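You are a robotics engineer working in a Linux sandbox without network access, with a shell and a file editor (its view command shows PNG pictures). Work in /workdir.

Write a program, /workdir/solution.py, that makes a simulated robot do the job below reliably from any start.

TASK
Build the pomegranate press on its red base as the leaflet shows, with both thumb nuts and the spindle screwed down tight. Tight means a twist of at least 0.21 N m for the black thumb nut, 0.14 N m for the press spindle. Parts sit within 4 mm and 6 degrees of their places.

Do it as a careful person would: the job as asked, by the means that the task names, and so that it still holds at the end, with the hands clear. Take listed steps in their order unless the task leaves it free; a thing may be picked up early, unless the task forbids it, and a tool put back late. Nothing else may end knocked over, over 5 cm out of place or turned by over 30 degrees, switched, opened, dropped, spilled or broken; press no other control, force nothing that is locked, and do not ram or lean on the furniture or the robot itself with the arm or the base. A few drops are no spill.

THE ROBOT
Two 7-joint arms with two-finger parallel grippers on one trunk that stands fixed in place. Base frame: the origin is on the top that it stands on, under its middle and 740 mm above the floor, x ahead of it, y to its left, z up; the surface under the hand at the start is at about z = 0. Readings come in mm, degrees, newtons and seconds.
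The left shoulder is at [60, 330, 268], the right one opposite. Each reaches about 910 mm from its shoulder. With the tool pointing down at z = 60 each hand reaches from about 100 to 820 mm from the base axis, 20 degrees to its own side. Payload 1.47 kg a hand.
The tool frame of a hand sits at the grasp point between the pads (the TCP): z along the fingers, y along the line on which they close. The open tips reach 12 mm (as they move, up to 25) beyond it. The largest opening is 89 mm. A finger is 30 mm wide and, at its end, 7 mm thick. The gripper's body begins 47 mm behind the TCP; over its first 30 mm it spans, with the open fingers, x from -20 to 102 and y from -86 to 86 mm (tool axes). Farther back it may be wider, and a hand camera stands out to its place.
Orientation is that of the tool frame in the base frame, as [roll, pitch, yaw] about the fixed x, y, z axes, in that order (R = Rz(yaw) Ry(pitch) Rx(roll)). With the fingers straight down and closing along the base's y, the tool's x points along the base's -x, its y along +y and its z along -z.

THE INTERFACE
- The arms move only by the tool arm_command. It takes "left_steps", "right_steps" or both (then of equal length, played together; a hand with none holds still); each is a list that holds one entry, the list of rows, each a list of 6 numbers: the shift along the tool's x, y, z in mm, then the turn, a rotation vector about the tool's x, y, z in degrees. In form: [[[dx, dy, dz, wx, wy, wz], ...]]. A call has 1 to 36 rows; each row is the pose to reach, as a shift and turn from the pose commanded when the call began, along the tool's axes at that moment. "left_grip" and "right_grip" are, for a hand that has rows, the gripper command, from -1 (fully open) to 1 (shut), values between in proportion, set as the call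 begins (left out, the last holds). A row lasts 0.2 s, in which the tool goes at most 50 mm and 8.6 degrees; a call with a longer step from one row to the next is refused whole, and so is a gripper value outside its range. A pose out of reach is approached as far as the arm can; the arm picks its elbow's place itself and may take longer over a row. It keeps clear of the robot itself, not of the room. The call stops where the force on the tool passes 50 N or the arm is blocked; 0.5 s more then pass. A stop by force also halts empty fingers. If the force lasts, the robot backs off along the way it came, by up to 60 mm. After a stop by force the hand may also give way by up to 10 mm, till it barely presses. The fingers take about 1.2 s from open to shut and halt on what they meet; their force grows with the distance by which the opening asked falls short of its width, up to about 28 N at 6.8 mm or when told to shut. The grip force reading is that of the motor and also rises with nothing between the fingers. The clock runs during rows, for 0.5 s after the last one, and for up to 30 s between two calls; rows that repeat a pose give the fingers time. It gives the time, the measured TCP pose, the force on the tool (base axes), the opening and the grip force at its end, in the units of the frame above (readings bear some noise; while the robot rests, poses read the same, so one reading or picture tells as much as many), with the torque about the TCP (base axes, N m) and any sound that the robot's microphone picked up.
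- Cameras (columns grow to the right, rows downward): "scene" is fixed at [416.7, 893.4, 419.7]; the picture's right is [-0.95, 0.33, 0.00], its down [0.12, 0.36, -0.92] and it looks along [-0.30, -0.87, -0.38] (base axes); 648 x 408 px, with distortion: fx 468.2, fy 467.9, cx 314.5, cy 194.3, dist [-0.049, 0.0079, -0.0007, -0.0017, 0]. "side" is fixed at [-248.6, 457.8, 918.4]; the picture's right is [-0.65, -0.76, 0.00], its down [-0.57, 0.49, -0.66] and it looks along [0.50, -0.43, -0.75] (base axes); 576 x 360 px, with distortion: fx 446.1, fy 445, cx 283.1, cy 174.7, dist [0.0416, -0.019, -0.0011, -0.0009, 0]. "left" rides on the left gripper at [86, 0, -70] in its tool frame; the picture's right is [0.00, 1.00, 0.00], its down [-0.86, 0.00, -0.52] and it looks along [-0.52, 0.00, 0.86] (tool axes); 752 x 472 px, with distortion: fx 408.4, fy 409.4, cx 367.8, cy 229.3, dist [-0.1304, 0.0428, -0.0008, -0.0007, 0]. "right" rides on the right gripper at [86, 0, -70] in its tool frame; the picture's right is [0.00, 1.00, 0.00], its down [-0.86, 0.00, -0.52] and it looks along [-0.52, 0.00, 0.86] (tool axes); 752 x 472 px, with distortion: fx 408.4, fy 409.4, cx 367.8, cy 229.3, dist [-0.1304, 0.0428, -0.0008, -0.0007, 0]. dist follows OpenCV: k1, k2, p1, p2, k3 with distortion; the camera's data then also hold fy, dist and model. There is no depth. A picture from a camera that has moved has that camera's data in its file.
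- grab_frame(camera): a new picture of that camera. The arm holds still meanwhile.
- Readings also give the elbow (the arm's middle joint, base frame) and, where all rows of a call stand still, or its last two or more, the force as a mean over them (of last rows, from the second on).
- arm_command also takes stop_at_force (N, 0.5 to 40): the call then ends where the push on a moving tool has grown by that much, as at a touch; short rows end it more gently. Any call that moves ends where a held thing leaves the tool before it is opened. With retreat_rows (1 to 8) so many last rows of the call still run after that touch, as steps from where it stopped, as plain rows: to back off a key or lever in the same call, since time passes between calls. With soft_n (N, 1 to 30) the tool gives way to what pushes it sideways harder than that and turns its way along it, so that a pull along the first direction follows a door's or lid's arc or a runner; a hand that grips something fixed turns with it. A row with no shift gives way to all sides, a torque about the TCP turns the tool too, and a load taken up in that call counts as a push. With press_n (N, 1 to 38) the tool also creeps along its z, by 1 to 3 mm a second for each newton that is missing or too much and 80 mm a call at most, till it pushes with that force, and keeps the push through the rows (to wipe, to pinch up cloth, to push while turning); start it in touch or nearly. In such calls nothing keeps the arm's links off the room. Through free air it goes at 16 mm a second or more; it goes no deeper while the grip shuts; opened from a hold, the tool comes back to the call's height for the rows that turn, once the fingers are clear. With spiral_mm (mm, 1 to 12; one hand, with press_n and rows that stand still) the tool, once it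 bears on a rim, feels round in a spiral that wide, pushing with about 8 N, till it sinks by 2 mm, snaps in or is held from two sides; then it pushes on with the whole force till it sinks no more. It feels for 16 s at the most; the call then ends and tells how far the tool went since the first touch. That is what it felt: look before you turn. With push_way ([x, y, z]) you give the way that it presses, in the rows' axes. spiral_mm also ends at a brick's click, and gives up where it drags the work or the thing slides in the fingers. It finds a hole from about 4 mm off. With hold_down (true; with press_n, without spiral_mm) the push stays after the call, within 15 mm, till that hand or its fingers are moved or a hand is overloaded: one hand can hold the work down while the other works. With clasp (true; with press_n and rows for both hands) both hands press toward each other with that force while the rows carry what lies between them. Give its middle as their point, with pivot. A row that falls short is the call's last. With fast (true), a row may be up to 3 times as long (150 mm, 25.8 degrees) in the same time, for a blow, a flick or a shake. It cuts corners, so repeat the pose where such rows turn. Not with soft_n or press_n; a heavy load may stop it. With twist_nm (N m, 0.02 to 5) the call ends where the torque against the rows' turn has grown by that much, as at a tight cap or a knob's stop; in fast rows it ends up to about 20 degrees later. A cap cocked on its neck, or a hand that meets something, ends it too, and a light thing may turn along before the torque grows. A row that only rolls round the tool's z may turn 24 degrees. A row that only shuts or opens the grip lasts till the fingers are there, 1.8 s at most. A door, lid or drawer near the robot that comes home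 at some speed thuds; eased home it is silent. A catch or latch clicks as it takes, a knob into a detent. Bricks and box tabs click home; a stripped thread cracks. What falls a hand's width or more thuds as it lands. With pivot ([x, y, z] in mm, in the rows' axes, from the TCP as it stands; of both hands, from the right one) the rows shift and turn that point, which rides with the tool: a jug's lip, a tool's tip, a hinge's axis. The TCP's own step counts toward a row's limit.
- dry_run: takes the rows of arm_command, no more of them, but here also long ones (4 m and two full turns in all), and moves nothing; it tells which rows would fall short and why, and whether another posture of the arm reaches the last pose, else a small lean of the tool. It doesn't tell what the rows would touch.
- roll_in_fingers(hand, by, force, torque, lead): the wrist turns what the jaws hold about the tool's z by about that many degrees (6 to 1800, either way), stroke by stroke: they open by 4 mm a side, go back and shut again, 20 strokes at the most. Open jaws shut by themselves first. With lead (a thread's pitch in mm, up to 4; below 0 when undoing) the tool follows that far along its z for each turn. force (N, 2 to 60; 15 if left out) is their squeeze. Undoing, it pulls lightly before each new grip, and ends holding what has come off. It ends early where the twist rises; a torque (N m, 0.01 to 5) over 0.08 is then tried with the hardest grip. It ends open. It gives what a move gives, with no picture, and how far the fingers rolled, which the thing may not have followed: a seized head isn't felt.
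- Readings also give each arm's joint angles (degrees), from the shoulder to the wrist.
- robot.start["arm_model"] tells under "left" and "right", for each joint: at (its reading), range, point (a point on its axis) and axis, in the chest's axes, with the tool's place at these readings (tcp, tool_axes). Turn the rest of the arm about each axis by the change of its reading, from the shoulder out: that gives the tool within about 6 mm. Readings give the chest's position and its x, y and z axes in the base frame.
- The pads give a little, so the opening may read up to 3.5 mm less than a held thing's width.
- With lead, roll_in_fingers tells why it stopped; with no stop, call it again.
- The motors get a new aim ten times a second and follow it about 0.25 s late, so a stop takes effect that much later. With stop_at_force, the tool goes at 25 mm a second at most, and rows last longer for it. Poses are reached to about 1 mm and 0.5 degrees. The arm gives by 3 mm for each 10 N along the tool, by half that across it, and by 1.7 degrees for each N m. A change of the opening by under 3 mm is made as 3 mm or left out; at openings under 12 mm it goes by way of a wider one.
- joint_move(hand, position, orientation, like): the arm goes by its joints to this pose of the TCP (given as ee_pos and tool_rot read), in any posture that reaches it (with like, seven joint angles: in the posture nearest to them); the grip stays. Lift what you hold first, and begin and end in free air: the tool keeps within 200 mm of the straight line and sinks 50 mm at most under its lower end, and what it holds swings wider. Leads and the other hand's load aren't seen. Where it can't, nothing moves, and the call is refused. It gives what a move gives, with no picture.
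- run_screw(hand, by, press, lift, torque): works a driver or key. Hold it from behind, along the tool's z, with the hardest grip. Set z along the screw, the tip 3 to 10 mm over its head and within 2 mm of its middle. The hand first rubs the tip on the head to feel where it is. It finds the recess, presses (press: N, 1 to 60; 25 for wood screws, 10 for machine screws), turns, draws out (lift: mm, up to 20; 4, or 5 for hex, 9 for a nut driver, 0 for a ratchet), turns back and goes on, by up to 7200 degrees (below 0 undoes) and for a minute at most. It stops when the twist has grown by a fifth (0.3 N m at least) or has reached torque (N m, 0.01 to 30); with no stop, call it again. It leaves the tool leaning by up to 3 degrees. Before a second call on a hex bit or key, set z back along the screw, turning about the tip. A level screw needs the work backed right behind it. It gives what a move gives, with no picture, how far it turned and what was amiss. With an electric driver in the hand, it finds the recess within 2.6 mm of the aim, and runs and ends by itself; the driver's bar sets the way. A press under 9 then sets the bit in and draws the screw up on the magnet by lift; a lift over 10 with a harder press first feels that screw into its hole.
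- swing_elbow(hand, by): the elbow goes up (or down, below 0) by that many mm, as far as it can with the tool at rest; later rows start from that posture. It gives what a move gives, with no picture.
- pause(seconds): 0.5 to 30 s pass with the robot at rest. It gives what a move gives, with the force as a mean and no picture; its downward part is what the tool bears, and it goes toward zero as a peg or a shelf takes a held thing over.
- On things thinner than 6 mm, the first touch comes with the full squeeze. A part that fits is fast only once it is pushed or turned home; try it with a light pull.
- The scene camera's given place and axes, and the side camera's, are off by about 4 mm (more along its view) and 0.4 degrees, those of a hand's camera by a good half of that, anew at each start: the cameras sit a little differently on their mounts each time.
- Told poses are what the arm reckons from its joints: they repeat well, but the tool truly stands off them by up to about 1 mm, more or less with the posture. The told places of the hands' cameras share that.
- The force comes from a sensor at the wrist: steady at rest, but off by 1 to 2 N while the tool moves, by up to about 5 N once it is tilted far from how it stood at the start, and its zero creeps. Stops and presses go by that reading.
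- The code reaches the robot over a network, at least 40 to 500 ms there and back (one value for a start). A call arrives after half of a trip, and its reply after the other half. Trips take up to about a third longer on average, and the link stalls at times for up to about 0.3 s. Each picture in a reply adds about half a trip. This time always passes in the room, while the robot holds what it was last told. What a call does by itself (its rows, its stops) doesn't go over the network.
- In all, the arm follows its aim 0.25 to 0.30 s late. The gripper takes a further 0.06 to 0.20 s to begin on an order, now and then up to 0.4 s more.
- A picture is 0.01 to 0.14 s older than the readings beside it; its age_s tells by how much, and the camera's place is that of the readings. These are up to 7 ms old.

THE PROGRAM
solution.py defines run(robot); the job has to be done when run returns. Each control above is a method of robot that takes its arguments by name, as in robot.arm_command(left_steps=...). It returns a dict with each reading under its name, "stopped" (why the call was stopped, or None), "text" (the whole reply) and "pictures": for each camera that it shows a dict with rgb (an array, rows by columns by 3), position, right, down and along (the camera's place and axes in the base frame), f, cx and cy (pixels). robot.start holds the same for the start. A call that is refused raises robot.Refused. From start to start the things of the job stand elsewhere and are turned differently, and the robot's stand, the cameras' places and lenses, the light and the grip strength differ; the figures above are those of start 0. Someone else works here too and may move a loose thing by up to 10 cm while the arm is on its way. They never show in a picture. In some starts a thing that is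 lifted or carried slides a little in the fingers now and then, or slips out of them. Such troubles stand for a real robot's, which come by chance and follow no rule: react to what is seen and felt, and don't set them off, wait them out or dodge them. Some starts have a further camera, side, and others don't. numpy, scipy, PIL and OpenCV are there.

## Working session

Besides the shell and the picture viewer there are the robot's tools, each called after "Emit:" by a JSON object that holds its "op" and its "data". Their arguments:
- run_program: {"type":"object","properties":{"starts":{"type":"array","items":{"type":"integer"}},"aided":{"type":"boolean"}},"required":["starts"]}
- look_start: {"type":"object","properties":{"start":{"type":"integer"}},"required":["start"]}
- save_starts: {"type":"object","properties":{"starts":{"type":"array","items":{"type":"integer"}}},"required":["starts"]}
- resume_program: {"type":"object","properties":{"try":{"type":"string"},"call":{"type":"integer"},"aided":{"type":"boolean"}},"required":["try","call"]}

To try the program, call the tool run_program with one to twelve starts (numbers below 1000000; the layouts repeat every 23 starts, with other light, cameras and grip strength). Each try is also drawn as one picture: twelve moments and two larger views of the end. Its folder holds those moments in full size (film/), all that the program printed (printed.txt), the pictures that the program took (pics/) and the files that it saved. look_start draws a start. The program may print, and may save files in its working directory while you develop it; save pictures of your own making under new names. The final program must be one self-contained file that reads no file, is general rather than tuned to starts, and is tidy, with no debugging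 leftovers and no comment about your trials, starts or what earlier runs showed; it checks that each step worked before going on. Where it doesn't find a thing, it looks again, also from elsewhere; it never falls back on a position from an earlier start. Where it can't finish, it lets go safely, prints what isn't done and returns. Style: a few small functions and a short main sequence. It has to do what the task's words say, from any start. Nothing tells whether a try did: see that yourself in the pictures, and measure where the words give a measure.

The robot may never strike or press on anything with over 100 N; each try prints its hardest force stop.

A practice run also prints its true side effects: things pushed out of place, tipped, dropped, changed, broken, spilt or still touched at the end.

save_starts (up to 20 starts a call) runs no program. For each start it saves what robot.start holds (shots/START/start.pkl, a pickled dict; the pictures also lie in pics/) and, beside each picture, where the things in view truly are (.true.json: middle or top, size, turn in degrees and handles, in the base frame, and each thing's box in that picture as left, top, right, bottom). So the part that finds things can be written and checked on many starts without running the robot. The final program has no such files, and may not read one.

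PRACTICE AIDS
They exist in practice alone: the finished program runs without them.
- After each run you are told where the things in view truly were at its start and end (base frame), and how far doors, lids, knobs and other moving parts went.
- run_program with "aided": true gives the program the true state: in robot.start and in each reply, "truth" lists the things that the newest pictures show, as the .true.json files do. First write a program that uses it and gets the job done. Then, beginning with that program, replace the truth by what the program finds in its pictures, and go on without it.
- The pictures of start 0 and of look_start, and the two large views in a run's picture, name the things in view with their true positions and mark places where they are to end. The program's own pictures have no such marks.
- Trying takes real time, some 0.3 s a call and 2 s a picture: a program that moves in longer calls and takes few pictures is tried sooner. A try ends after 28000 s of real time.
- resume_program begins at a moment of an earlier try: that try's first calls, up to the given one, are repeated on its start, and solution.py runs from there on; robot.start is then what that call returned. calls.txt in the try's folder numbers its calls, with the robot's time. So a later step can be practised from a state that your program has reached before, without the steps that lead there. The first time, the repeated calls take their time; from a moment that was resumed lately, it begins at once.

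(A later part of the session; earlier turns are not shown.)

```bash
cd /workdir && cat src/a_geometry.py src/b_parts.py src/c_vision.py src/d_search.py
```

```text
"""Builds the pomegranate press on its base, part by part, guided by the two hand cameras.

Lengths are in mm and angles in degrees. A pose is a 4 x 4 matrix in the robot's base frame.
A part's own frame lies in the middle of its underside, with x along its length and z up.
"""
from contextlib import suppress
from dataclasses import dataclass, field
from itertools import product

import cv2
import numpy as np
from numpy.linalg import inv, norm
from scipy.spatial.transform import Rotation


class Trouble(Exception):
    """A step did not work out."""


# ---------------------------------------------------------------- poses

def pose(x=0, y=0, z=0, roll=0, pitch=0, yaw=0):
    T = np.eye(4)
    T[:3, :3] = Rotation.from_euler('xyz', [roll, pitch, yaw], degrees=True).as_matrix()
    T[:3, 3] = x, y, z
    return T


def from_row(row):
    """The pose given by a shift and a rotation vector."""
    T = pose(*row[:3])
    T[:3, :3] = Rotation.from_rotvec(row[3:], degrees=True).as_matrix()
    return T


def to_row(T):
    return np.r_[T[:3, 3], Rotation.from_matrix(T[:3, :3]).as_rotvec(degrees=True)]


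def between(A, B, share):
    return A @ from_row(share * to_row(inv(A) @ B))


def apply(T, points):
    return points @ T[:3, :3].T + T[:3, 3]


def wrap(angle):
    return (angle + 180) % 360 - 180


def heading(T):
    return np.degrees(np.arctan2(-T[0, 1], T[1, 1]))


def tilt(T):
    return np.degrees(np.arccos(min(1, T[2, 2])))


def direction(angle):
    return np.array([np.cos(np.radians(angle)), np.sin(np.radians(angle))])


def apart(A, B):
    """The distance between two poses as seen from above."""
    return norm(A[:2, 3] - B[:2, 3])


def raised(T, by):
    return pose(z=by) @ T


def at_height(T, z):
    return raised(T, z - T[2, 3])


def pointing_down(x, y, z, yaw, lean=0):
    """A hand pose; a lean of 25 makes its camera look straight down."""
    return pose(x, y, z, 0, lean, yaw) @ pose(pitch=180)


# ---------------------------------------------------------------- shapes

def circle(x, radius, z):
    """Edge points, each as a place and a direction."""
    a = np.linspace(0, 2 * np.pi, int(16 + 2 * radius), endpoint=False)
    return np.c_[x + radius * np.cos(a), radius * np.sin(a), z + 0 * a, -np.sin(a), np.cos(a), 0 * a]


def segment(start, end, spacing=2.5):
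    way = np.subtract(end, start)
    n = int(norm(way) / spacing) + 1
    return np.c_[start + np.outer((np.arange(n) + .5) / n, way), np.tile(way / norm(way), (n, 1))]


def rectangle(a, b, z):
    corners = [(a, b, z), (-a, b, z), (-a, -b, z), (a, -b, z)]
    return np.vstack([segment(corners[i - 1], corners[i]) for i in range(4)])


def rounded(edges, eye, middle, rounding):
    """Grows a solid's top and bottom edges by their rounding; rounded ones show only in its silhouette."""
    outward = np.cross(edges[:, 3:], eye - edges[:, :3])
    outward *= (np.sign((outward * np.cross(edges[:, 3:], (0, 0, 1))).sum(1)) / norm(outward, axis=1))[:, None]
    edges[:, :3] += rounding * outward
    return edges[rounding * outward[:, 2] * (edges[:, 2] - middle) >= 0]


def flanks(eye, x, radius, low, high):
    """The two straight sides of an upright cylinder as seen from the eye."""
    toward = np.arctan2(eye[1], eye[0] - x)
    spread = np.arccos(radius / max(radius, np.hypot(eye[1], eye[0] - x)))
    feet = [(x + radius * np.cos(a), radius * np.sin(a)) for a in (toward - spread, toward + spread)]
    return np.vstack([segment((*foot, low), (*foot, high)) for foot in feet])


def sight_lines(points, eye, reach):
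    """Samples on the way from each point to the eye, closer together near the point."""
    way = eye - points
    share = np.linspace(0, 1, 60) ** 2 * reach / norm(way, axis=1)[:, None]
    return points[:, None] + way[:, None] * np.minimum(share, 1)[..., None]


@dataclass(eq=False)
class Shape:
    name: str
    colour: str
    patch: tuple                                    # radius and height of a ring that shows this colour
    stands_at: float                                # height of its underside at the start
    cylinders: list = field(default_factory=list)   # x, radius, low, high, rounding
    slabs: list = field(default_factory=list)       # half length, half width, low, high, rounding
    rims: list = field(default_factory=list)        # x, radius, z

    @property
    def height(self):
        return max(solid[3] for solid in self.cylinders + self.slabs)

    def contains(self, points, skin=.2):
        x, y, z = np.moveaxis(points, -1, 0)
        inside = np.zeros(x.shape, bool)
        for at, radius, low, high, r in self.cylinders:
            inside |= np.max([np.hypot(x - at, y) - radius, low - z, z - high], 0) < -skin - .3 * r
        for a, b, low, high, r in self.slabs:
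            inside |= np.max([abs(x) - a, abs(y) - b, low - z, z - high], 0) < -skin - .3 * r
        return inside

    def outline(self, eye):
        """The edge points that face the eye, which is given in the shape's own frame."""
        edges = [circle(x, radius, z) for x, radius, z in self.rims if eye[2] - z > norm(eye[:2] - (x, 0)) / 8]
        for x, radius, low, high, r in self.cylinders:
            edges += [rounded(circle(x, radius - r, z), eye, (low + high) / 2, r) for z in (low + r, high - r)]
            edges += [flanks(eye, x, radius, low + r, high - r)]
        for a, b, low, high, r in self.slabs:
            edges += [rounded(rectangle(a - r, b - r, z), eye, (low + high) / 2, r) for z in (low + r, high - r)]
        edges = np.vstack(edges)
        return edges[~self.contains(sight_lines(edges[:, :3], eye, 70)).any(1)]


# Ranges of redness, blueness and lightness, as logarithms relative to the table's wood.
COLOURS = {'red': ((0, .15, -3), (3, .7, 1)), 'brass': ((-.4, -3, -2), (.4, -.2, 2)),
           'black': ((-.45, .17, -2), (-.08, .55, -.15)), 'grey': ((-.45, .15, -1.6), (-.08, .55, .3)),
           'white': ((-.45, .15, -.6), (-.08, .55, 2)), 'brown': ((-.12, .05, -1.5), (.3, .35, -.1))}

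ROD, ROD_TOP = 78, 194
BASE = Shape('base', 'red', (44, 20), 0, [(x, 3.85, 20, 191, .1) for x in (-ROD, ROD)], [(105, 57.5, 0, 20, 3)],
             [(x, 3, ROD_TOP) for x in (-ROD, ROD)])
ROD_END = Shape('rod', 'grey', (2, ROD_TOP), 0, [(0, 3.85, 165, 191, .1)], [], [(0, 3, ROD_TOP)])
BEAKER = Shape('juice beaker', 'grey', (15, 52), 0, [(0, 27.9, 1.6, 52, 0)], [], [(0, 26.4, 52)])
BLACK = Shape('black spacer', 'black', (7, 66), 9, [(0, 10.85, 0, 65.8, .2)], [], [(0, 4.5, 66)])
BRASS = Shape('brass spacer', 'brass', (6.2, 78), 9, [(0, 7.9, 0, 78, 0)], [], [(0, 4.45, 78)])
BRIDGE = Shape('funnel bridge', 'white', (28, 10), 13, [(0, 34.95, 0, 10, 0)], [(91.8, 13.75, .5, 8.8, 0)],
               [(0, 21.75, 10), (-ROD, 5, 8.8), (ROD, 5, 8.8)])
SPOUT = Shape('drip spout', 'white', (15, 44), 12, [(0, 29.9, 27, 44, 0)], [], [(0, 27.75, 44)])
BASKET = Shape('seed basket', 'red', (15, 50), 0, [(0, 25.85, 1.6, 50, 0)], [], [(0, 24.2, 50)])
PLUNGER = Shape('plunger', 'brown', (11, 34), 0, [(0, 22.4, 1.6, 7, 0), (0, 12.35, 7, 34, 0)], [], [(0, 9.3, 34)])
CROSSBAR = Shape('crossbar', 'brass', (9, 14.5), 14, [], [(91.9, 13.9, 0, 14, 0)],
                 [(0, 12.45, 14.5), (0, 5.55, 14.5), (-ROD, 4.85, 14), (ROD, 4.85, 14)])
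NUT = Shape('thumb nut', 'black', (8, 18), 0, [(0, 15.1, -1, 17.3, 3.2)], [], [(0, 13.1, 18)])
SPINDLE = Shape('spindle', 'black', (4, 67), 12, [(0, 4.95, 1, 29, 1.4), (0, 10.45, 27, 32, 0), (0, 6.95, 34, 49, 0)],
                [(27.8, 7.83, 49, 66.75, 3.8)])
CROWN = Shape('mill crown', 'white', (15, 50), 0, [(0, 27, 0, 50, 3)], [], [(0, 3.5, 50)])
BARS = (BRIDGE, CROSSBAR)


@dataclass(eq=False)
class Thing:
    shape: Shape
    pose: np.ndarray


@dataclass(eq=False)
class Step:
    shape: Shape
    along: float                    # its place along the base
    entry: float                    # height of its underside as it meets what it goes onto or into
    seat: float                     # height of its underside in the end
    grip_height: float
    width: float
    onto: Shape = None              # what it is centred on by sight, unless it hides that from the camera
    leans: tuple = (0, -15, -30)    # leans of the hand to choose from
    yaws: tuple = ()                # turns of the hand on the part to choose from; any if empty
    shifts: tuple = (0,)            # places along the part to choose from for the grip
    play: float = 16                # how much wider than the part the fingers open for it
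    pitch: float = 0                # of its thread
    torque: float = 0               # N m

    @property
    def rest(self):
        """The height of its underside when it has been set down, before any turning."""
        return self.seat + self.pitch * THREAD_TURN / 360


THREAD_TURN = 2100                  # about how far the nuts and the spindle turn from first touch to tight
BAR_LEANS = (0, -6, -12, -18)
RING_YAWS = tuple(end + side * off for end in (0, 180) for side in (-1, 1) for off in (20, 25, 30, 35))
STEPS = [
    Step(BEAKER, 0, 30, 20, 36, 56, BASE),
    *(Step(BLACK, x, ROD_TOP, 20, 54, 22, ROD_END, leans=(-38,)) for x in (-ROD, ROD)),
    Step(BRIDGE, 0, ROD_TOP, 85, 7, 70, BASE, leans=BAR_LEANS, yaws=RING_YAWS),
    Step(SPOUT, 0, 95, 69, 40, 60, BRIDGE),
    Step(BASKET, 0, 113, 99, 36, 52, SPOUT),
    Step(PLUNGER, 0, 149, 131, 31.5, 25, BASKET),
    *(Step(BRASS, x, ROD_TOP, 94, 66, 16, ROD_END) for x in (-ROD, ROD)),
    Step(CROSSBAR, 0, ROD_TOP, 172, 8, 28, leans=BAR_LEANS, yaws=(0, 180), shifts=(0, -20, 20, -36, 36), play=8),
    *(Step(NUT, x, ROD_TOP, 186, 14, 30, ROD_END, leans=(0, -6), pitch=1.25, torque=.38) for x in (-ROD, ROD)),
    Step(SPINDLE, 0, 186.5, 159, 59, 56, CROSSBAR, leans=(0, -6), yaws=(90, 270), pitch=1.5, torque=.32),
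]


# ---------------------------------------------------------------- the gripper

CAMERA = pose(86, 0, -70, pitch=-31.13) @ pose(yaw=90)


def fingertip(opening):
    """How far the fingertips reach beyond the TCP."""
    return np.sqrt(55 ** 2 - (opening / 2 - 9) ** 2) - 30


def finger_boxes(opening):
    """Boxes in the tool frame, each as the low and high ends of x, y and z."""
    a, t = opening / 2, fingertip(opening)
    one = np.array([(-15, 15, a, a + 7, t - 11, t), (-15, 15, a, a + 14, t - 40, t - 11),
                    (-15, 15, a, a + 26, t - 60, t - 35), (-15, 15, 0, .8 * a + 53, t - 85, t - 60)])
    return np.vstack([one, one[:, [0, 1, 3, 2, 4, 5]] * [1, 1, -1, -1, 1, 1]])


def finger_edges(opening):
    t, edges = fingertip(opening), []
    for side in (-1, 1):
        pad, back, knuckle = (side * (opening / 2 + d) for d in (.16, 7.05, 13.83))
        edges += [segment((15.39, pad + 2.5 * side, t - 1.67), (15.39, back - .7 * side, t - 1.67), .8),
                  segment((12, pad, t - .52), (-11, pad, t - .52), 1.5),
                  segment((15.39, back, t - 3), (15.39, back, t - 16), 1.1),
                  segment((-15.08, pad, t - 4), (-15.08, pad, t - 32), 1.8),
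                  segment((7.61, knuckle, t - 16), (7.61, knuckle, t - 32), 1.6)]
    return np.vstack(edges)


def pads(opening):
    """The middle of the gripping faces, in the tool frame."""
    return pose(z=fingertip(opening) - 10)


def hand_boxes(opening):
    body = [(-21, 30, -50, 50, -82, -47), (-37, 37, -50, 50, -150, -82), (-56, -33, -16, 16, -118, -82),
            (74, 110, -16, 16, -101, -65), (30, 92, -10, 10, -117, -101), (-45, 45, -45, 45, -310, -150)]
    return np.vstack([finger_boxes(opening), body])


def post(x, y, radius, low, high):
    """Points on an upright cylinder."""
    rings = [circle(x, radius, z)[::3, :3] + (0, y, 0) for z in np.arange(high, low, -np.clip(radius / 3, 8, 20))]
    return np.vstack(rings + [(x, y, high)])


def surface(thing):
    posts = [post(x, 0, radius, low, high) for x, radius, low, high, _ in thing.shape.cylinders]
    slabs = [rectangle(a, b, high)[::3, :3] for a, b, _, high, _ in thing.shape.slabs]
    return apply(thing.pose, np.vstack(posts + slabs))


def clearance(T, boxes, obstacles):
    """The distance from boxes at pose T to the nearest obstacle point, up to 20 mm; below 0 if they overlap."""
    points = apply(inv(T), obstacles)
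    points = points[((points > boxes[:, ::2].min(0) - 20) & (points < boxes[:, 1::2].max(0) + 20)).all(1), None]
    outside = np.maximum(boxes[:, ::2] - points, points - boxes[:, 1::2])
    return (norm(outside.clip(0), axis=2) + outside.max(2).clip(None, 0)).min(initial=20)


# ---------------------------------------------------------------- vision

SEEN = .38      # the share of a thing's edges that must show for it to count as there
CELL = 1.25
TABLE_X, TABLE_Y = np.arange(-80, 620, CELL), np.arange(-520, 640, CELL)


def carried(T, edges):
    return np.c_[apply(T, edges[:, :3]), edges[:, 3:] @ T[:3, :3].T]


class View:
    """A picture from a hand camera."""

    def __init__(self, picture, hand, mount, opening):
        self.lens, self.hand, self.wood = picture, hand, None
        self.camera = hand @ mount
        self.eye = self.camera[:3, 3]
        self.image = cv2.GaussianBlur(picture['rgb'].astype(np.float32), (0, 0), .7)
        self.free = np.pad(np.ones(np.subtract(self.image.shape[:2], 8), np.uint8), 4)
        for box in finger_boxes(opening) if opening else ():
            corners = np.array(np.meshgrid(*box.reshape(3, 2))).reshape(3, -1).T
            cv2.fillConvexPoly(self.free, cv2.convexHull(self.pixels(apply(hand, corners)).astype(np.int32)), 0)

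    def pixels(self, points):
        local = apply(inv(self.camera), points)
        x, y = np.moveaxis(local[..., :2] / np.maximum(local[..., 2:], 1), -1, 0)
        k1, k2, p1, p2, k3 = self.lens['dist']
        r = np.minimum(x * x + y * y, 3)
        bend = 1 + r * (k1 + r * (k2 + r * k3))
        u = x * bend + 2 * p1 * x * y + p2 * (r + 2 * x * x)
        v = y * bend + 2 * p2 * x * y + p1 * (r + 2 * y * y)
        return np.stack([self.lens['f'] * u + self.lens['cx'], self.lens['fy'] * v + self.lens['cy']], -1).clip(-1e4, 1e4)

    def edge_pixels(self, edges):
        """Where edge points show in the picture, and the way across the edge there."""
        at = self.pixels(edges[..., :3])
        across = (self.pixels(edges[..., :3] + .1 * edges[..., 3:]) - at)[..., ::-1] * (1, -1)
        return at, across / (norm(across, axis=-1, keepdims=True) + 1e-9)

    def shows(self, points):
        return sample(self.free, self.pixels(points), cv2.INTER_NEAREST) > 0

    def table_colour(self):
        points = np.mgrid[100:420:8, -400:450:8, 0:1].reshape(3, -1).T
        return np.median(sample(self.image, self.pixels(points[self.shows(points)])), 0) + 2

    def nearest_edges(self, at, across, reach):
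        """For each pixel, the offset of the best edge across it, and how distinct that edge is (0 to 1)."""
        steps = np.arange(-reach - 1, reach + 1.01, .25)
        line = at[:, None] + steps[:, None] * across[:, None]
        along = across[:, None, ::-1] * (1, -1)
        before, middle, after = (sample(self.image, line + k * along) for k in (-1, 0, 1))
        profile = (before + middle + after) / 3
        slope = norm(profile[:, 4:] - profile[:, :-4], axis=2)
        peak = (slope[:, 1:-1] >= slope[:, 2:]) & (slope[:, 1:-1] > slope[:, :-2])
        k = np.argmax(peak * slope[:, 1:-1] * np.exp(-(steps[3:-3] / reach) ** 2), 1)
        i = np.arange(len(k))
        left, top, right = slope[i, k], slope[i, k + 1], slope[i, k + 2]
        offset = steps[k + 3] + .125 * (left - right) / np.minimum(left - 2 * top + right, -1e-6)
        askew = norm((after - before)[i, k + 3], axis=1)
        return offset.clip(-reach, reach), peak[i, k] * top ** 2 / (top ** 2 + askew ** 2 + 16)


def sample(image, at, method=cv2.INTER_CUBIC):
    rows = at.astype(np.float32).reshape(len(at), -1, 2)
    chunks = [cv2.remap(image, rows[i:i + 30000], None, method) for i in range(0, len(rows), 30000)]
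    return np.concatenate(chunks).reshape(at.shape[:-1] + image.shape[2:])


def seen_edges(view, shape, T, others=()):
    """The edges of a shape at pose T that neither the fingers nor the other things hide."""
    edges = shape.outline(apply(inv(T), view.eye))
    points = apply(T, edges[:, :3])
    seen = view.shows(points)
    lines = sight_lines(points, view.eye, 300)
    for other in others:
        seen &= ~other.shape.contains(apply(inv(other.pose), lines), -.5).any(1)
    return edges[seen]


def fit(views, edges_of, guess, spread, reaches=(8, 5, 3, 2, 1.5)):
    """Moves a pose until its edges lie on those in the pictures.

    spread tells how far the guess may be off, as a shift and turn along its own axes.
    Returns the pose and the share of the edges that the pictures bear out.
    """
    T, prior = guess, np.diag(1 / np.square(spread))
    for reach in reaches:
        found = []
        for view in views:
            edges = edges_of(view, T)
            if len(edges):
                at, across = view.edge_pixels(carried(T, edges))
                slopes = [((view.pixels(apply(T @ from_row(d / 1000), edges[:, :3])) - at) * across).sum(1) * 1000
                          for d in np.eye(6)]
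                found.append(np.column_stack([*view.nearest_edges(at, across, reach), *slopes]))
        if sum(map(len, found)) < 15:
            return guess, 0
        found = np.vstack(found)
        offset, strength, J, step = found[:, 0], found[:, 1], found[:, 2:], np.zeros(6)
        for _ in range(6):
            weight = strength / (1 + ((offset - J @ step) * 4 / reach) ** 2)
            step = np.linalg.solve(J.T @ (J * weight[:, None]) + prior,
                                   J.T @ (weight * offset) - prior @ to_row(inv(guess) @ T))
        T = T @ from_row(step)
    return T, np.mean(strength * (abs(offset - J @ step) < 1.2))


def camera_mount(picture, opening):
    """The camera's true place on the hand, from where the open fingers show."""
    view = View(picture, np.eye(4), CAMERA, 0)
    edges = carried(inv(CAMERA), finger_edges(opening))
    T, _ = fit([view], lambda *_: edges, CAMERA, (3, 3, 3, .3, .3, .3), (25, 20, 12, 8, 4, 2, 2))
    return CAMERA @ inv(T) @ CAMERA


def edge_directions(image, blur):
    """The doubled angle of the edge at each pixel, as a vector that is about 1 long on clear edges."""
    x, y = cv2.Sobel(image, -1, 1, 0, scale=.125), cv2.Sobel(image, -1, 0, 1, scale=.125)
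    xx, yy, xy = (cv2.GaussianBlur(cv2.transform(a, np.ones((1, 3))), (0, 0), blur) for a in (x * x, y * y, x * y))
    return np.dstack([xx - yy, 2 * xy]) / (xx + yy + 12 / blur)[..., None]


def doubled(across):
    x, y = np.moveaxis(across, -1, 0)
    return np.stack([x * x - y * y, 2 * x * y], -1)


def correlate(plane, edges, weights):
    """The weighted mean of a map over the given edge points, for every place that they can be shifted to."""
    cells = np.round(edges[:, 1::-1] / CELL).astype(int)
    half = abs(cells).max()
    kernel = np.zeros((2 * half + 1,) * 2)
    np.add.at(kernel, tuple((cells + half).T), weights / len(edges))
    return cv2.filter2D(np.float32(plane), -1, kernel)


def map_from_above(views, shape):
    """Edge directions and the shape's colour over the table, at the height of the shape's top face."""
    x, y = (axis.reshape(-1, 8).mean(1) for axis in (TABLE_X, TABLE_Y))
    grid = np.dstack(np.broadcast_arrays(x, y[:, None], shape.stands_at + shape.patch[1]))
    total = 0
    for view in views:
        at = cv2.resize(np.float32(view.pixels(grid)), None, fx=8, fy=8)
        seen, image = sample(view.free, at, cv2.INTER_NEAREST), sample(view.image, at, cv2.INTER_LINEAR)
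        tone = cv2.transform(cv2.log((image + 2) / view.wood), np.array([(1., -1, 0), (0, -1, 1), (0, 1, 0)]))
        coloured = cv2.inRange(tone, *COLOURS[shape.colour]) > 0
        total = total + np.dstack([edge_directions(image, .7), coloured, seen]) * seen[..., None]
    return total[..., :2] / (total[..., 3:] + .01), total[..., 2] / (total[..., 3] + .01)


def match_from_above(views, shape):
    """For each place on the table, how well the shape's top face matches the pictures there, and at which yaw."""
    directions, coloured = map_from_above(views, shape)
    top = shape.outline(np.array([0, .1, 1e4]))
    top = top[abs(top[:, 2] - shape.patch[1]) < 5]
    best, best_yaw = np.zeros((2, *coloured.shape), np.float32)
    for yaw in np.arange(-180, 0, 200 / shape.slabs[0][0] if shape.slabs else 180):
        edges = carried(pose(yaw=yaw), top)
        score = sum(correlate(directions[..., i], edges, -doubled(edges[:, 3:5])[:, i]) for i in (0, 1))
        best_yaw[score > best] = yaw
        best = np.maximum(best, score)
    within = correlate(coloured, circle(0, *shape.patch), 1)
    around = correlate(coloured, circle(0, norm(top[:, :2], axis=1).max() + 8, 0), 1)
    return best * np.minimum(within / .6, 1) * (1 - around / 2), best_yaw


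def find(views, shape, how_many, known):
    """Up to so many things of this shape that stand upright somewhere clear of the known ones."""
    score, yaw = match_from_above(views, shape)
    found, tried = [], [thing.pose for thing in known]
    while len(found) < how_many:
        for T in tried:
            score[np.hypot(TABLE_X - T[0, 3], TABLE_Y[:, None] - T[1, 3]) < 24] = 0
        row, column = np.unravel_index(score.argmax(), score.shape)
        if score[row, column] < .45:
            break
        tried.append(pose(TABLE_X[column], TABLE_Y[row], shape.stands_at, yaw=yaw[row, column]))
        T, quality = fit_upright(views, shape, tried[-1], known)
        if quality > SEEN:
            found.append(Thing(shape, T))
    return found


def fit_shape(views, shape, guess, spread, others):
    return fit(views, lambda view, T: seen_edges(view, shape, T, others), guess, spread)


def fit_upright(views, shape, guess, others):
    return fit_shape(views, shape, guess, (3, 3, .7, .01, .01, 3 if shape.slabs else .01), others)


def fit_placed(views, shape, guess, others):
    """Like fit_upright, for a thing whose height is known."""
    return fit_shape(views, shape, guess, (2, 2, .02, .002, .002, .7 if shape.slabs else .002), others)


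def fit_held(view, shape, guess, grip):
    """The pose of a held part, which may have slid between the pads or swivelled about the line joining them."""
    local = inv(grip) @ guess

    def refine(start, swivel=3.):
        spread = (2, .5, 2, .5, swivel, 3 if shape in (BRIDGE, SPINDLE) else .5)
        return fit([view], lambda _, T: carried(local, seen_edges(view, shape, T @ local)), start, spread,
                   (10, 6, 4, 3, 2, 2))

    edges = carried(local, seen_edges(view, shape, guess))[::2]
    slips = [grip @ pose(x, 0, z, pitch=pitch, yaw=yaw) for yaw in ((-6, -3, 0, 3, 6) if shape is BRIDGE else (0,))
             for x in range(-6, 7, 3) for z in range(-6, 10, 3) for pitch in range(-36, 37, 3)]
    at, across = view.edge_pixels(np.array([carried(T, edges) for T in slips]))
    scores = (sample(edge_directions(view.image, 3), at) * doubled(across)).sum(2).mean(1)
    T, quality = refine(grip)
    for start in [raised(grip, -down) for down in (4, 7, 10)] + [slips[k] for k in np.argsort(-scores)[:5]]:
        other, its_quality = refine(start)
        if its_quality > quality + .1:
            T, quality = other, its_quality
    if shape not in BARS and abs(to_row(inv(grip) @ T)[4]) < 2:
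        T[:3, :3] = grip[:3, :3]
        T, quality = refine(T, swivel=.02)
    return T @ local, quality
```

```bash
cd /workdir && cat src/e_arm.py src/f_bench.py
```

```text
# ---------------------------------------------------------------- the arms

PARKED = {'left': pointing_down(165, 715, 330, 165), 'right': pointing_down(400, -520, 330, 60)}
CLEAR_HEIGHT, CLEAR_RADIUS = 290, 490


class Arm:
    def __init__(self, robot, side):
        self.robot, self.side, self.reading = robot, side, robot.start
        model, chest = robot.start['arm_model'][side], np.array(robot.start['chest position'])
        self.model_angles, self.model_tool = np.array(model['at']), np.array(model['tool_axes']).T
        self.model_points, self.model_tcp = model['point'] + chest, model['tcp'] + chest
        self.model_axes = model['axis'] / norm(model['axis'], axis=1)[:, None]
        self.shoulder, self.sense = self.model_points[0, :2], np.sign(self.model_axes[0, 2])
        self.aim, self.mount, self.wood, self.mishaps = self.pose, None, None, []

    def read(self, name):
        return self.reading[f'{self.side}_{name}']

    @property
    def pose(self):
        return pose(*self.read('ee_pos'), *self.read('tool_rot'))

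    @property
    def wrist(self):
        """The last joint's angle; it grows as the hand screws something in."""
        return self.sense * self.read('joint angles')[6]

    @property
    def force(self):
        return np.array(self.read('contact_force'))

    def mishaps_near(self, T):
        return sum(apart(T, P) < 45 and abs(wrap(heading(T) - heading(P))) < 40 for P in self.mishaps)

    def polar(self, T):
        x, y = T[:2, 3] - self.shoulder
        return np.hypot(x, y), np.degrees(np.arctan2(y, x))

    def forward(self, angles):
        """The tool's place and rotation, and a point on and the direction of each joint's axis."""
        R, shift, points, axes = np.eye(3), np.zeros(3), [], []
        turns = Rotation.from_rotvec(self.model_axes * (angles - self.model_angles)[:, None], degrees=True).as_matrix()
        for point, axis, turn in zip(self.model_points, self.model_axes, turns):
            points.append(R @ point + shift)
            axes.append(R @ axis)
            shift, R = R @ (point - turn @ point) + shift, R @ turn
        return R @ self.model_tcp + shift, R @ self.model_tool, np.array(points), np.array(axes)

    def angles_for(self, T):
        """Joint angles for a hand pose with the elbow straight up, or None."""
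        bearing = self.polar(T @ pose(z=-270))[1]
        angles = np.array([self.sense * bearing, -20, 0, 120, 0, 70, self.sense * wrap(bearing - heading(T) + 180)])
        for _ in range(25):
            tcp, R, points, axes = self.forward(angles)
            error = np.r_[(T[:3, 3] - tcp) / 300, Rotation.from_matrix(T[:3, :3] @ R.T).as_rotvec()]
            if norm(error) < 1e-3:
                return np.r_[angles[:6], wrap(angles[6])]
            J = np.vstack([np.cross(axes, tcp - points).T / 300, axes.T]) * (1, 1, 0, 1, 1, 1, 1)
            step = np.degrees(J.T @ np.linalg.solve(J @ J.T + 1e-4 * np.eye(6), error))
            angles += step * min(1, 25 / abs(step).max())
        return None

    def slack(self, T):
        """How many degrees the joints have to spare at a hand pose; below 0 if it is out of reach."""
        q = self.angles_for(T)
        if q is None:
            return -99
        return min(4 * (181 - q[3]), q[3] - 25, 100 - abs(q[4]), q[5] - 12, 160 - q[5], 165 - abs(q[6]))

    def rows(self, path):
        return {f'{self.side}_steps': [[to_row(inv(self.aim) @ T).tolist() for T in path]]}

    def can_follow(self, path):
        return 'fall short' not in self.robot.dry_run(**self.rows(path[::-1 - len(path) // 36][::-1]))['text']

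    def follow(self, path, **options):
        """Goes through the poses and tells whether it got to the last one."""
        for i in range(0, len(path), 36):
            self.reading = self.robot.arm_command(**self.rows(path[i:i + 36]), **options)
            self.aim = path[i:i + 36][-1]
            if self.reading['stopped'] or 'out of reach' in self.reading['text']:
                self.aim = self.pose
                return False
        return True

    def move(self, T, step=35, **options):
        start, row = self.aim, to_row(inv(self.aim) @ T)
        n = int(max(norm(row[:3]) / step, norm(row[3:]) / 8)) + 1
        arrived = self.follow([between(start, T, (k + 1) / n) for k in range(n)], **options)
        if "row's line" in (self.reading['stopped'] or '') and norm(row[:3]) > 2:
            self.aim = between(start, T, to_row(inv(start) @ self.pose)[:3] @ row[:3] / (row[:3] @ row[:3]))
        return arrived

    def roll(self, angle, step, **options):
        n = int(np.ceil(abs(angle) / step))
        return self.follow([self.aim @ pose(yaw=angle * (k + 1) / n) for k in range(n)], **options)

    def arcs(self, T):
        """Some ways round the shoulder to a hand pose that leans as the hand does now."""
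        start, end = np.array([*self.polar(self.aim), self.aim[2, 3], 0]), np.array([*self.polar(T), T[2, 3], 0])
        twist = wrap(heading(T) - heading(self.aim)) - (end[1] - start[1])
        angles = self.angles_for(T)
        end[3] = twist + 360 * round((self.wrist - (0 if angles is None else self.sense * angles[6]) - twist) / 360)
        middle = (start + end)[:3] / 2
        for stops in ([], [(*middle, 0)], [(*middle, end[3])], [(380, *start[1:]), (380, *end[1:])]):
            path = []
            for a, b in zip([start, *stops], [*stops, end]):
                radial, bearing, up, turn = np.subtract(b, a)
                n = int(max(abs(bearing + turn) / 8, norm([radial, np.radians(bearing) * max(a[0], b[0]), up]) / 35)) + 1
                for r, bearing, z, turn in np.linspace(a, b, n + 1)[1:]:
                    path.append(pose(yaw=bearing - start[1] + turn) @ self.aim)
                    path[-1][:3, 3] = *(self.shoulder + direction(bearing) * r), z
            yield path

    def swing(self, T, obstacles):
        """Goes round the shoulder to a hand pose, by the way that leaves most room."""
        boxes = hand_boxes(self.read('grip_width'))
        ways = sorted(self.arcs(T), key=lambda way: -min(min(self.slack(P), clearance(P, boxes, obstacles), 12)
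                                                         for P in way))
        return self.follow(next(filter(self.can_follow, ways), ways[0])) and self.move(T)

    def drawn_in(self, T):
        """A hand pose made so high and near the shoulder that a swing from there passes over everything."""
        radius, bearing = self.polar(T)
        return pose(*direction(bearing) * min(0, CLEAR_RADIUS - radius), max(0, CLEAR_HEIGHT - T[2, 3])) @ T

    def is_at(self, T):
        return norm(to_row(inv(self.aim) @ T)) < 3

    def move_joints(self, T):
        angles = self.angles_for(T)
        like = {} if angles is None else {'like': np.r_[angles[:6], angles[6].clip(-170, 170)].tolist()}
        turn = Rotation.from_matrix(T[:3, :3]).as_euler('xyz', degrees=True)
        try:
            self.reading = self.robot.joint_move(hand=self.side, position=T[:3, 3].tolist(),
                                                 orientation=turn.tolist(), **like)
            self.aim = self.pose if self.reading['stopped'] else T
        except self.robot.Refused:
            self.swing(T, np.zeros((0, 3)))

    def jump(self, T):
        """Takes the empty hand from one pose high above the table to another."""
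        if self.is_at(T):
            return
        for go, P in (self.move, self.drawn_in(self.aim)), (self.move_joints, self.drawn_in(T)), (self.move, T):
            if not self.is_at(P):
                go(P)
            if norm(self.pose[:3, 3] - P[:3, 3]) > 15:
                raise Trouble(f'the {self.side} arm did not get where it was sent')

    def grip(self, opening):
        self.follow([self.aim], **{f'{self.side}_grip': float(np.clip(1 - 2 * opening / 89, -1, 1))})

    def settle(self):
        """In free air, draws the assumed aim toward where the hand has come to rest."""
        self.aim = between(self.aim, self.pose, .5)

    def look(self):
        """Lets the arm settle and takes a picture. The first must show the open fingers over the table."""
        self.reading = self.robot.pause(seconds=.5)
        self.settle()
        picture, opening = self.robot.grab_frame(camera=self.side)['pictures'][self.side], self.read('grip_width')
        if self.mount is None:
            self.mount = camera_mount(picture, opening)
        view = View(picture, self.pose, self.mount, opening)
        if self.wood is None:
            self.wood = view.table_colour()
        view.wood = self.wood
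        return view


# ---------------------------------------------------------------- the bench

SURVEY = {'right': [(220, 0, 150), (420, 0, 130), (230, -200, 150), (380, -300, 90)],
          'left': [(220, 130, 180), (420, 150, 180), (350, 370, 180)]}
SURVEY_SHIFTS = [(0, 0), (45, 40), (-30, -45)]
SEARCH_ORDER = [BRIDGE, CROSSBAR, SPOUT, BASKET, BLACK, BRASS, PLUNGER, NUT, SPINDLE, BEAKER]
ACROSS, ASLANT = (90, -90, 60, -60), (45, -45, 135, -135)
TRUNK = np.vstack([post(0, 0, 58, 0, 80), post(35, 0, 42, 0, 115), post(0, 0, 30, 0, 500)])


class Bench:
    """The two arms and what is known to stand on the table."""

    def __init__(self, robot):
        self.arms = [Arm(robot, 'right'), Arm(robot, 'left')]
        self.todo, self.base, self.built, self.loose = list(STEPS), None, [], []
        self.surveys, self.leaflet_foot = 0, 0
        self.inspector = None       # the arm that measured the press last

    def other(self, arm):
        return self.arms[arm is self.arms[0]]

    def use(self, arm):
        """Sends the other arm out of the way."""
        self.other(arm).jump(PARKED[self.other(arm).side])

    def things(self):
        return [self.base, *self.built, *self.loose]

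    def parts(self, shape):
        return [thing for thing in self.loose if thing.shape is shape]

    def needed(self, shape):
        return sum(step.shape is shape for step in self.todo)

    def seat(self, step):
        return self.base.pose @ pose(step.along, 0, step.seat)

    def obstacles(self, arm):
        """Points that this arm has to keep clear of."""
        leaflet = [(self.leaflet_foot + .72 * z, self.base.pose[1, 3] + aside, z + 5)
                   for z in range(0, 270, 15) for aside in range(-280, 270, 20)]
        columns = [post(*arm.shoulder, 60, 0, 330), post(*self.other(arm).shoulder, 145, 0, 700)]
        return np.vstack([TRUNK, leaflet, *columns, *map(surface, self.things())])

    def move_press(self, shift):
        for thing in [self.base, *self.built]:
            thing.pose = shift @ thing.pose

    def check_press(self, views):
        """Refines where the press is, by its crossbar once that is on, and tells whether it is still about there."""
        mark = next((thing for thing in self.built if thing.shape is CROSSBAR), self.base)
        T, quality = fit_placed(views, mark.shape, mark.pose, [thing for thing in self.built if thing is not mark])
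        if quality > SEEN:
            self.move_press(T @ inv(mark.pose))
        return quality > SEEN

    def find_press(self, views):
        found = find(views, BASE, 1, [])
        if not found:
            raise Trouble('the base is not in sight')
        poses = [pose(*found[0].pose[:2, 3], yaw=heading(found[0].pose) + yaw) for yaw in (0, 180)]
        self.base = self.base or Thing(BASE, poses[0])
        self.move_press(min(poses, key=lambda T: abs(wrap(heading(T) - heading(self.base.pose)))) @ inv(self.base.pose))

    def survey(self):
        """Looks over the table with both hands, from other places each time, and finds the base and loose parts."""
        dx, dy = SURVEY_SHIFTS[self.surveys % len(SURVEY_SHIFTS)]
        self.surveys, self.inspector, views = self.surveys + 1, None, []
        for arm in self.arms[::-1]:
            self.use(arm)
            for x, y, yaw in SURVEY[arm.side]:
                arm.jump(pointing_down(x + dx, y + dy, 300, yaw, 25))
                views.append(arm.look())
        if not (self.base and self.check_press(views)):
            self.find_press(views)
        self.loose = []
        for shape in filter(self.needed, SEARCH_ORDER):
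            self.loose += find(views, shape, self.needed(shape), self.things())
        self.loose += find(views, CROWN, 2, self.things())
        # The leaflet leans back from behind the farthest thing in front of the base.
        x, y = self.base.pose[:2, 3]
        ahead = [thing.pose[0, 3] for thing in self.loose if abs(thing.pose[1, 3] - y) < 190]
        self.leaflet_foot = max(self.leaflet_foot, max([x + 100, *ahead]) + 35)

    def look_at_press(self, arm, yaws):
        self.use(arm)
        poses = [pointing_down(*self.base.pose[:2, 3], 300, heading(self.base.pose) + yaw, 8) for yaw in yaws]
        arm.jump(max(poses, key=lambda T: min(arm.slack(T), 10)))
        return arm.look()

    def inspect(self, arm):
        """Measures the press with the hand that is to work on it."""
        if self.inspector is not arm and not self.check_press([self.look_at_press(arm, ACROSS)]):
            raise Trouble('the press is not where it was')
        self.inspector = arm
```

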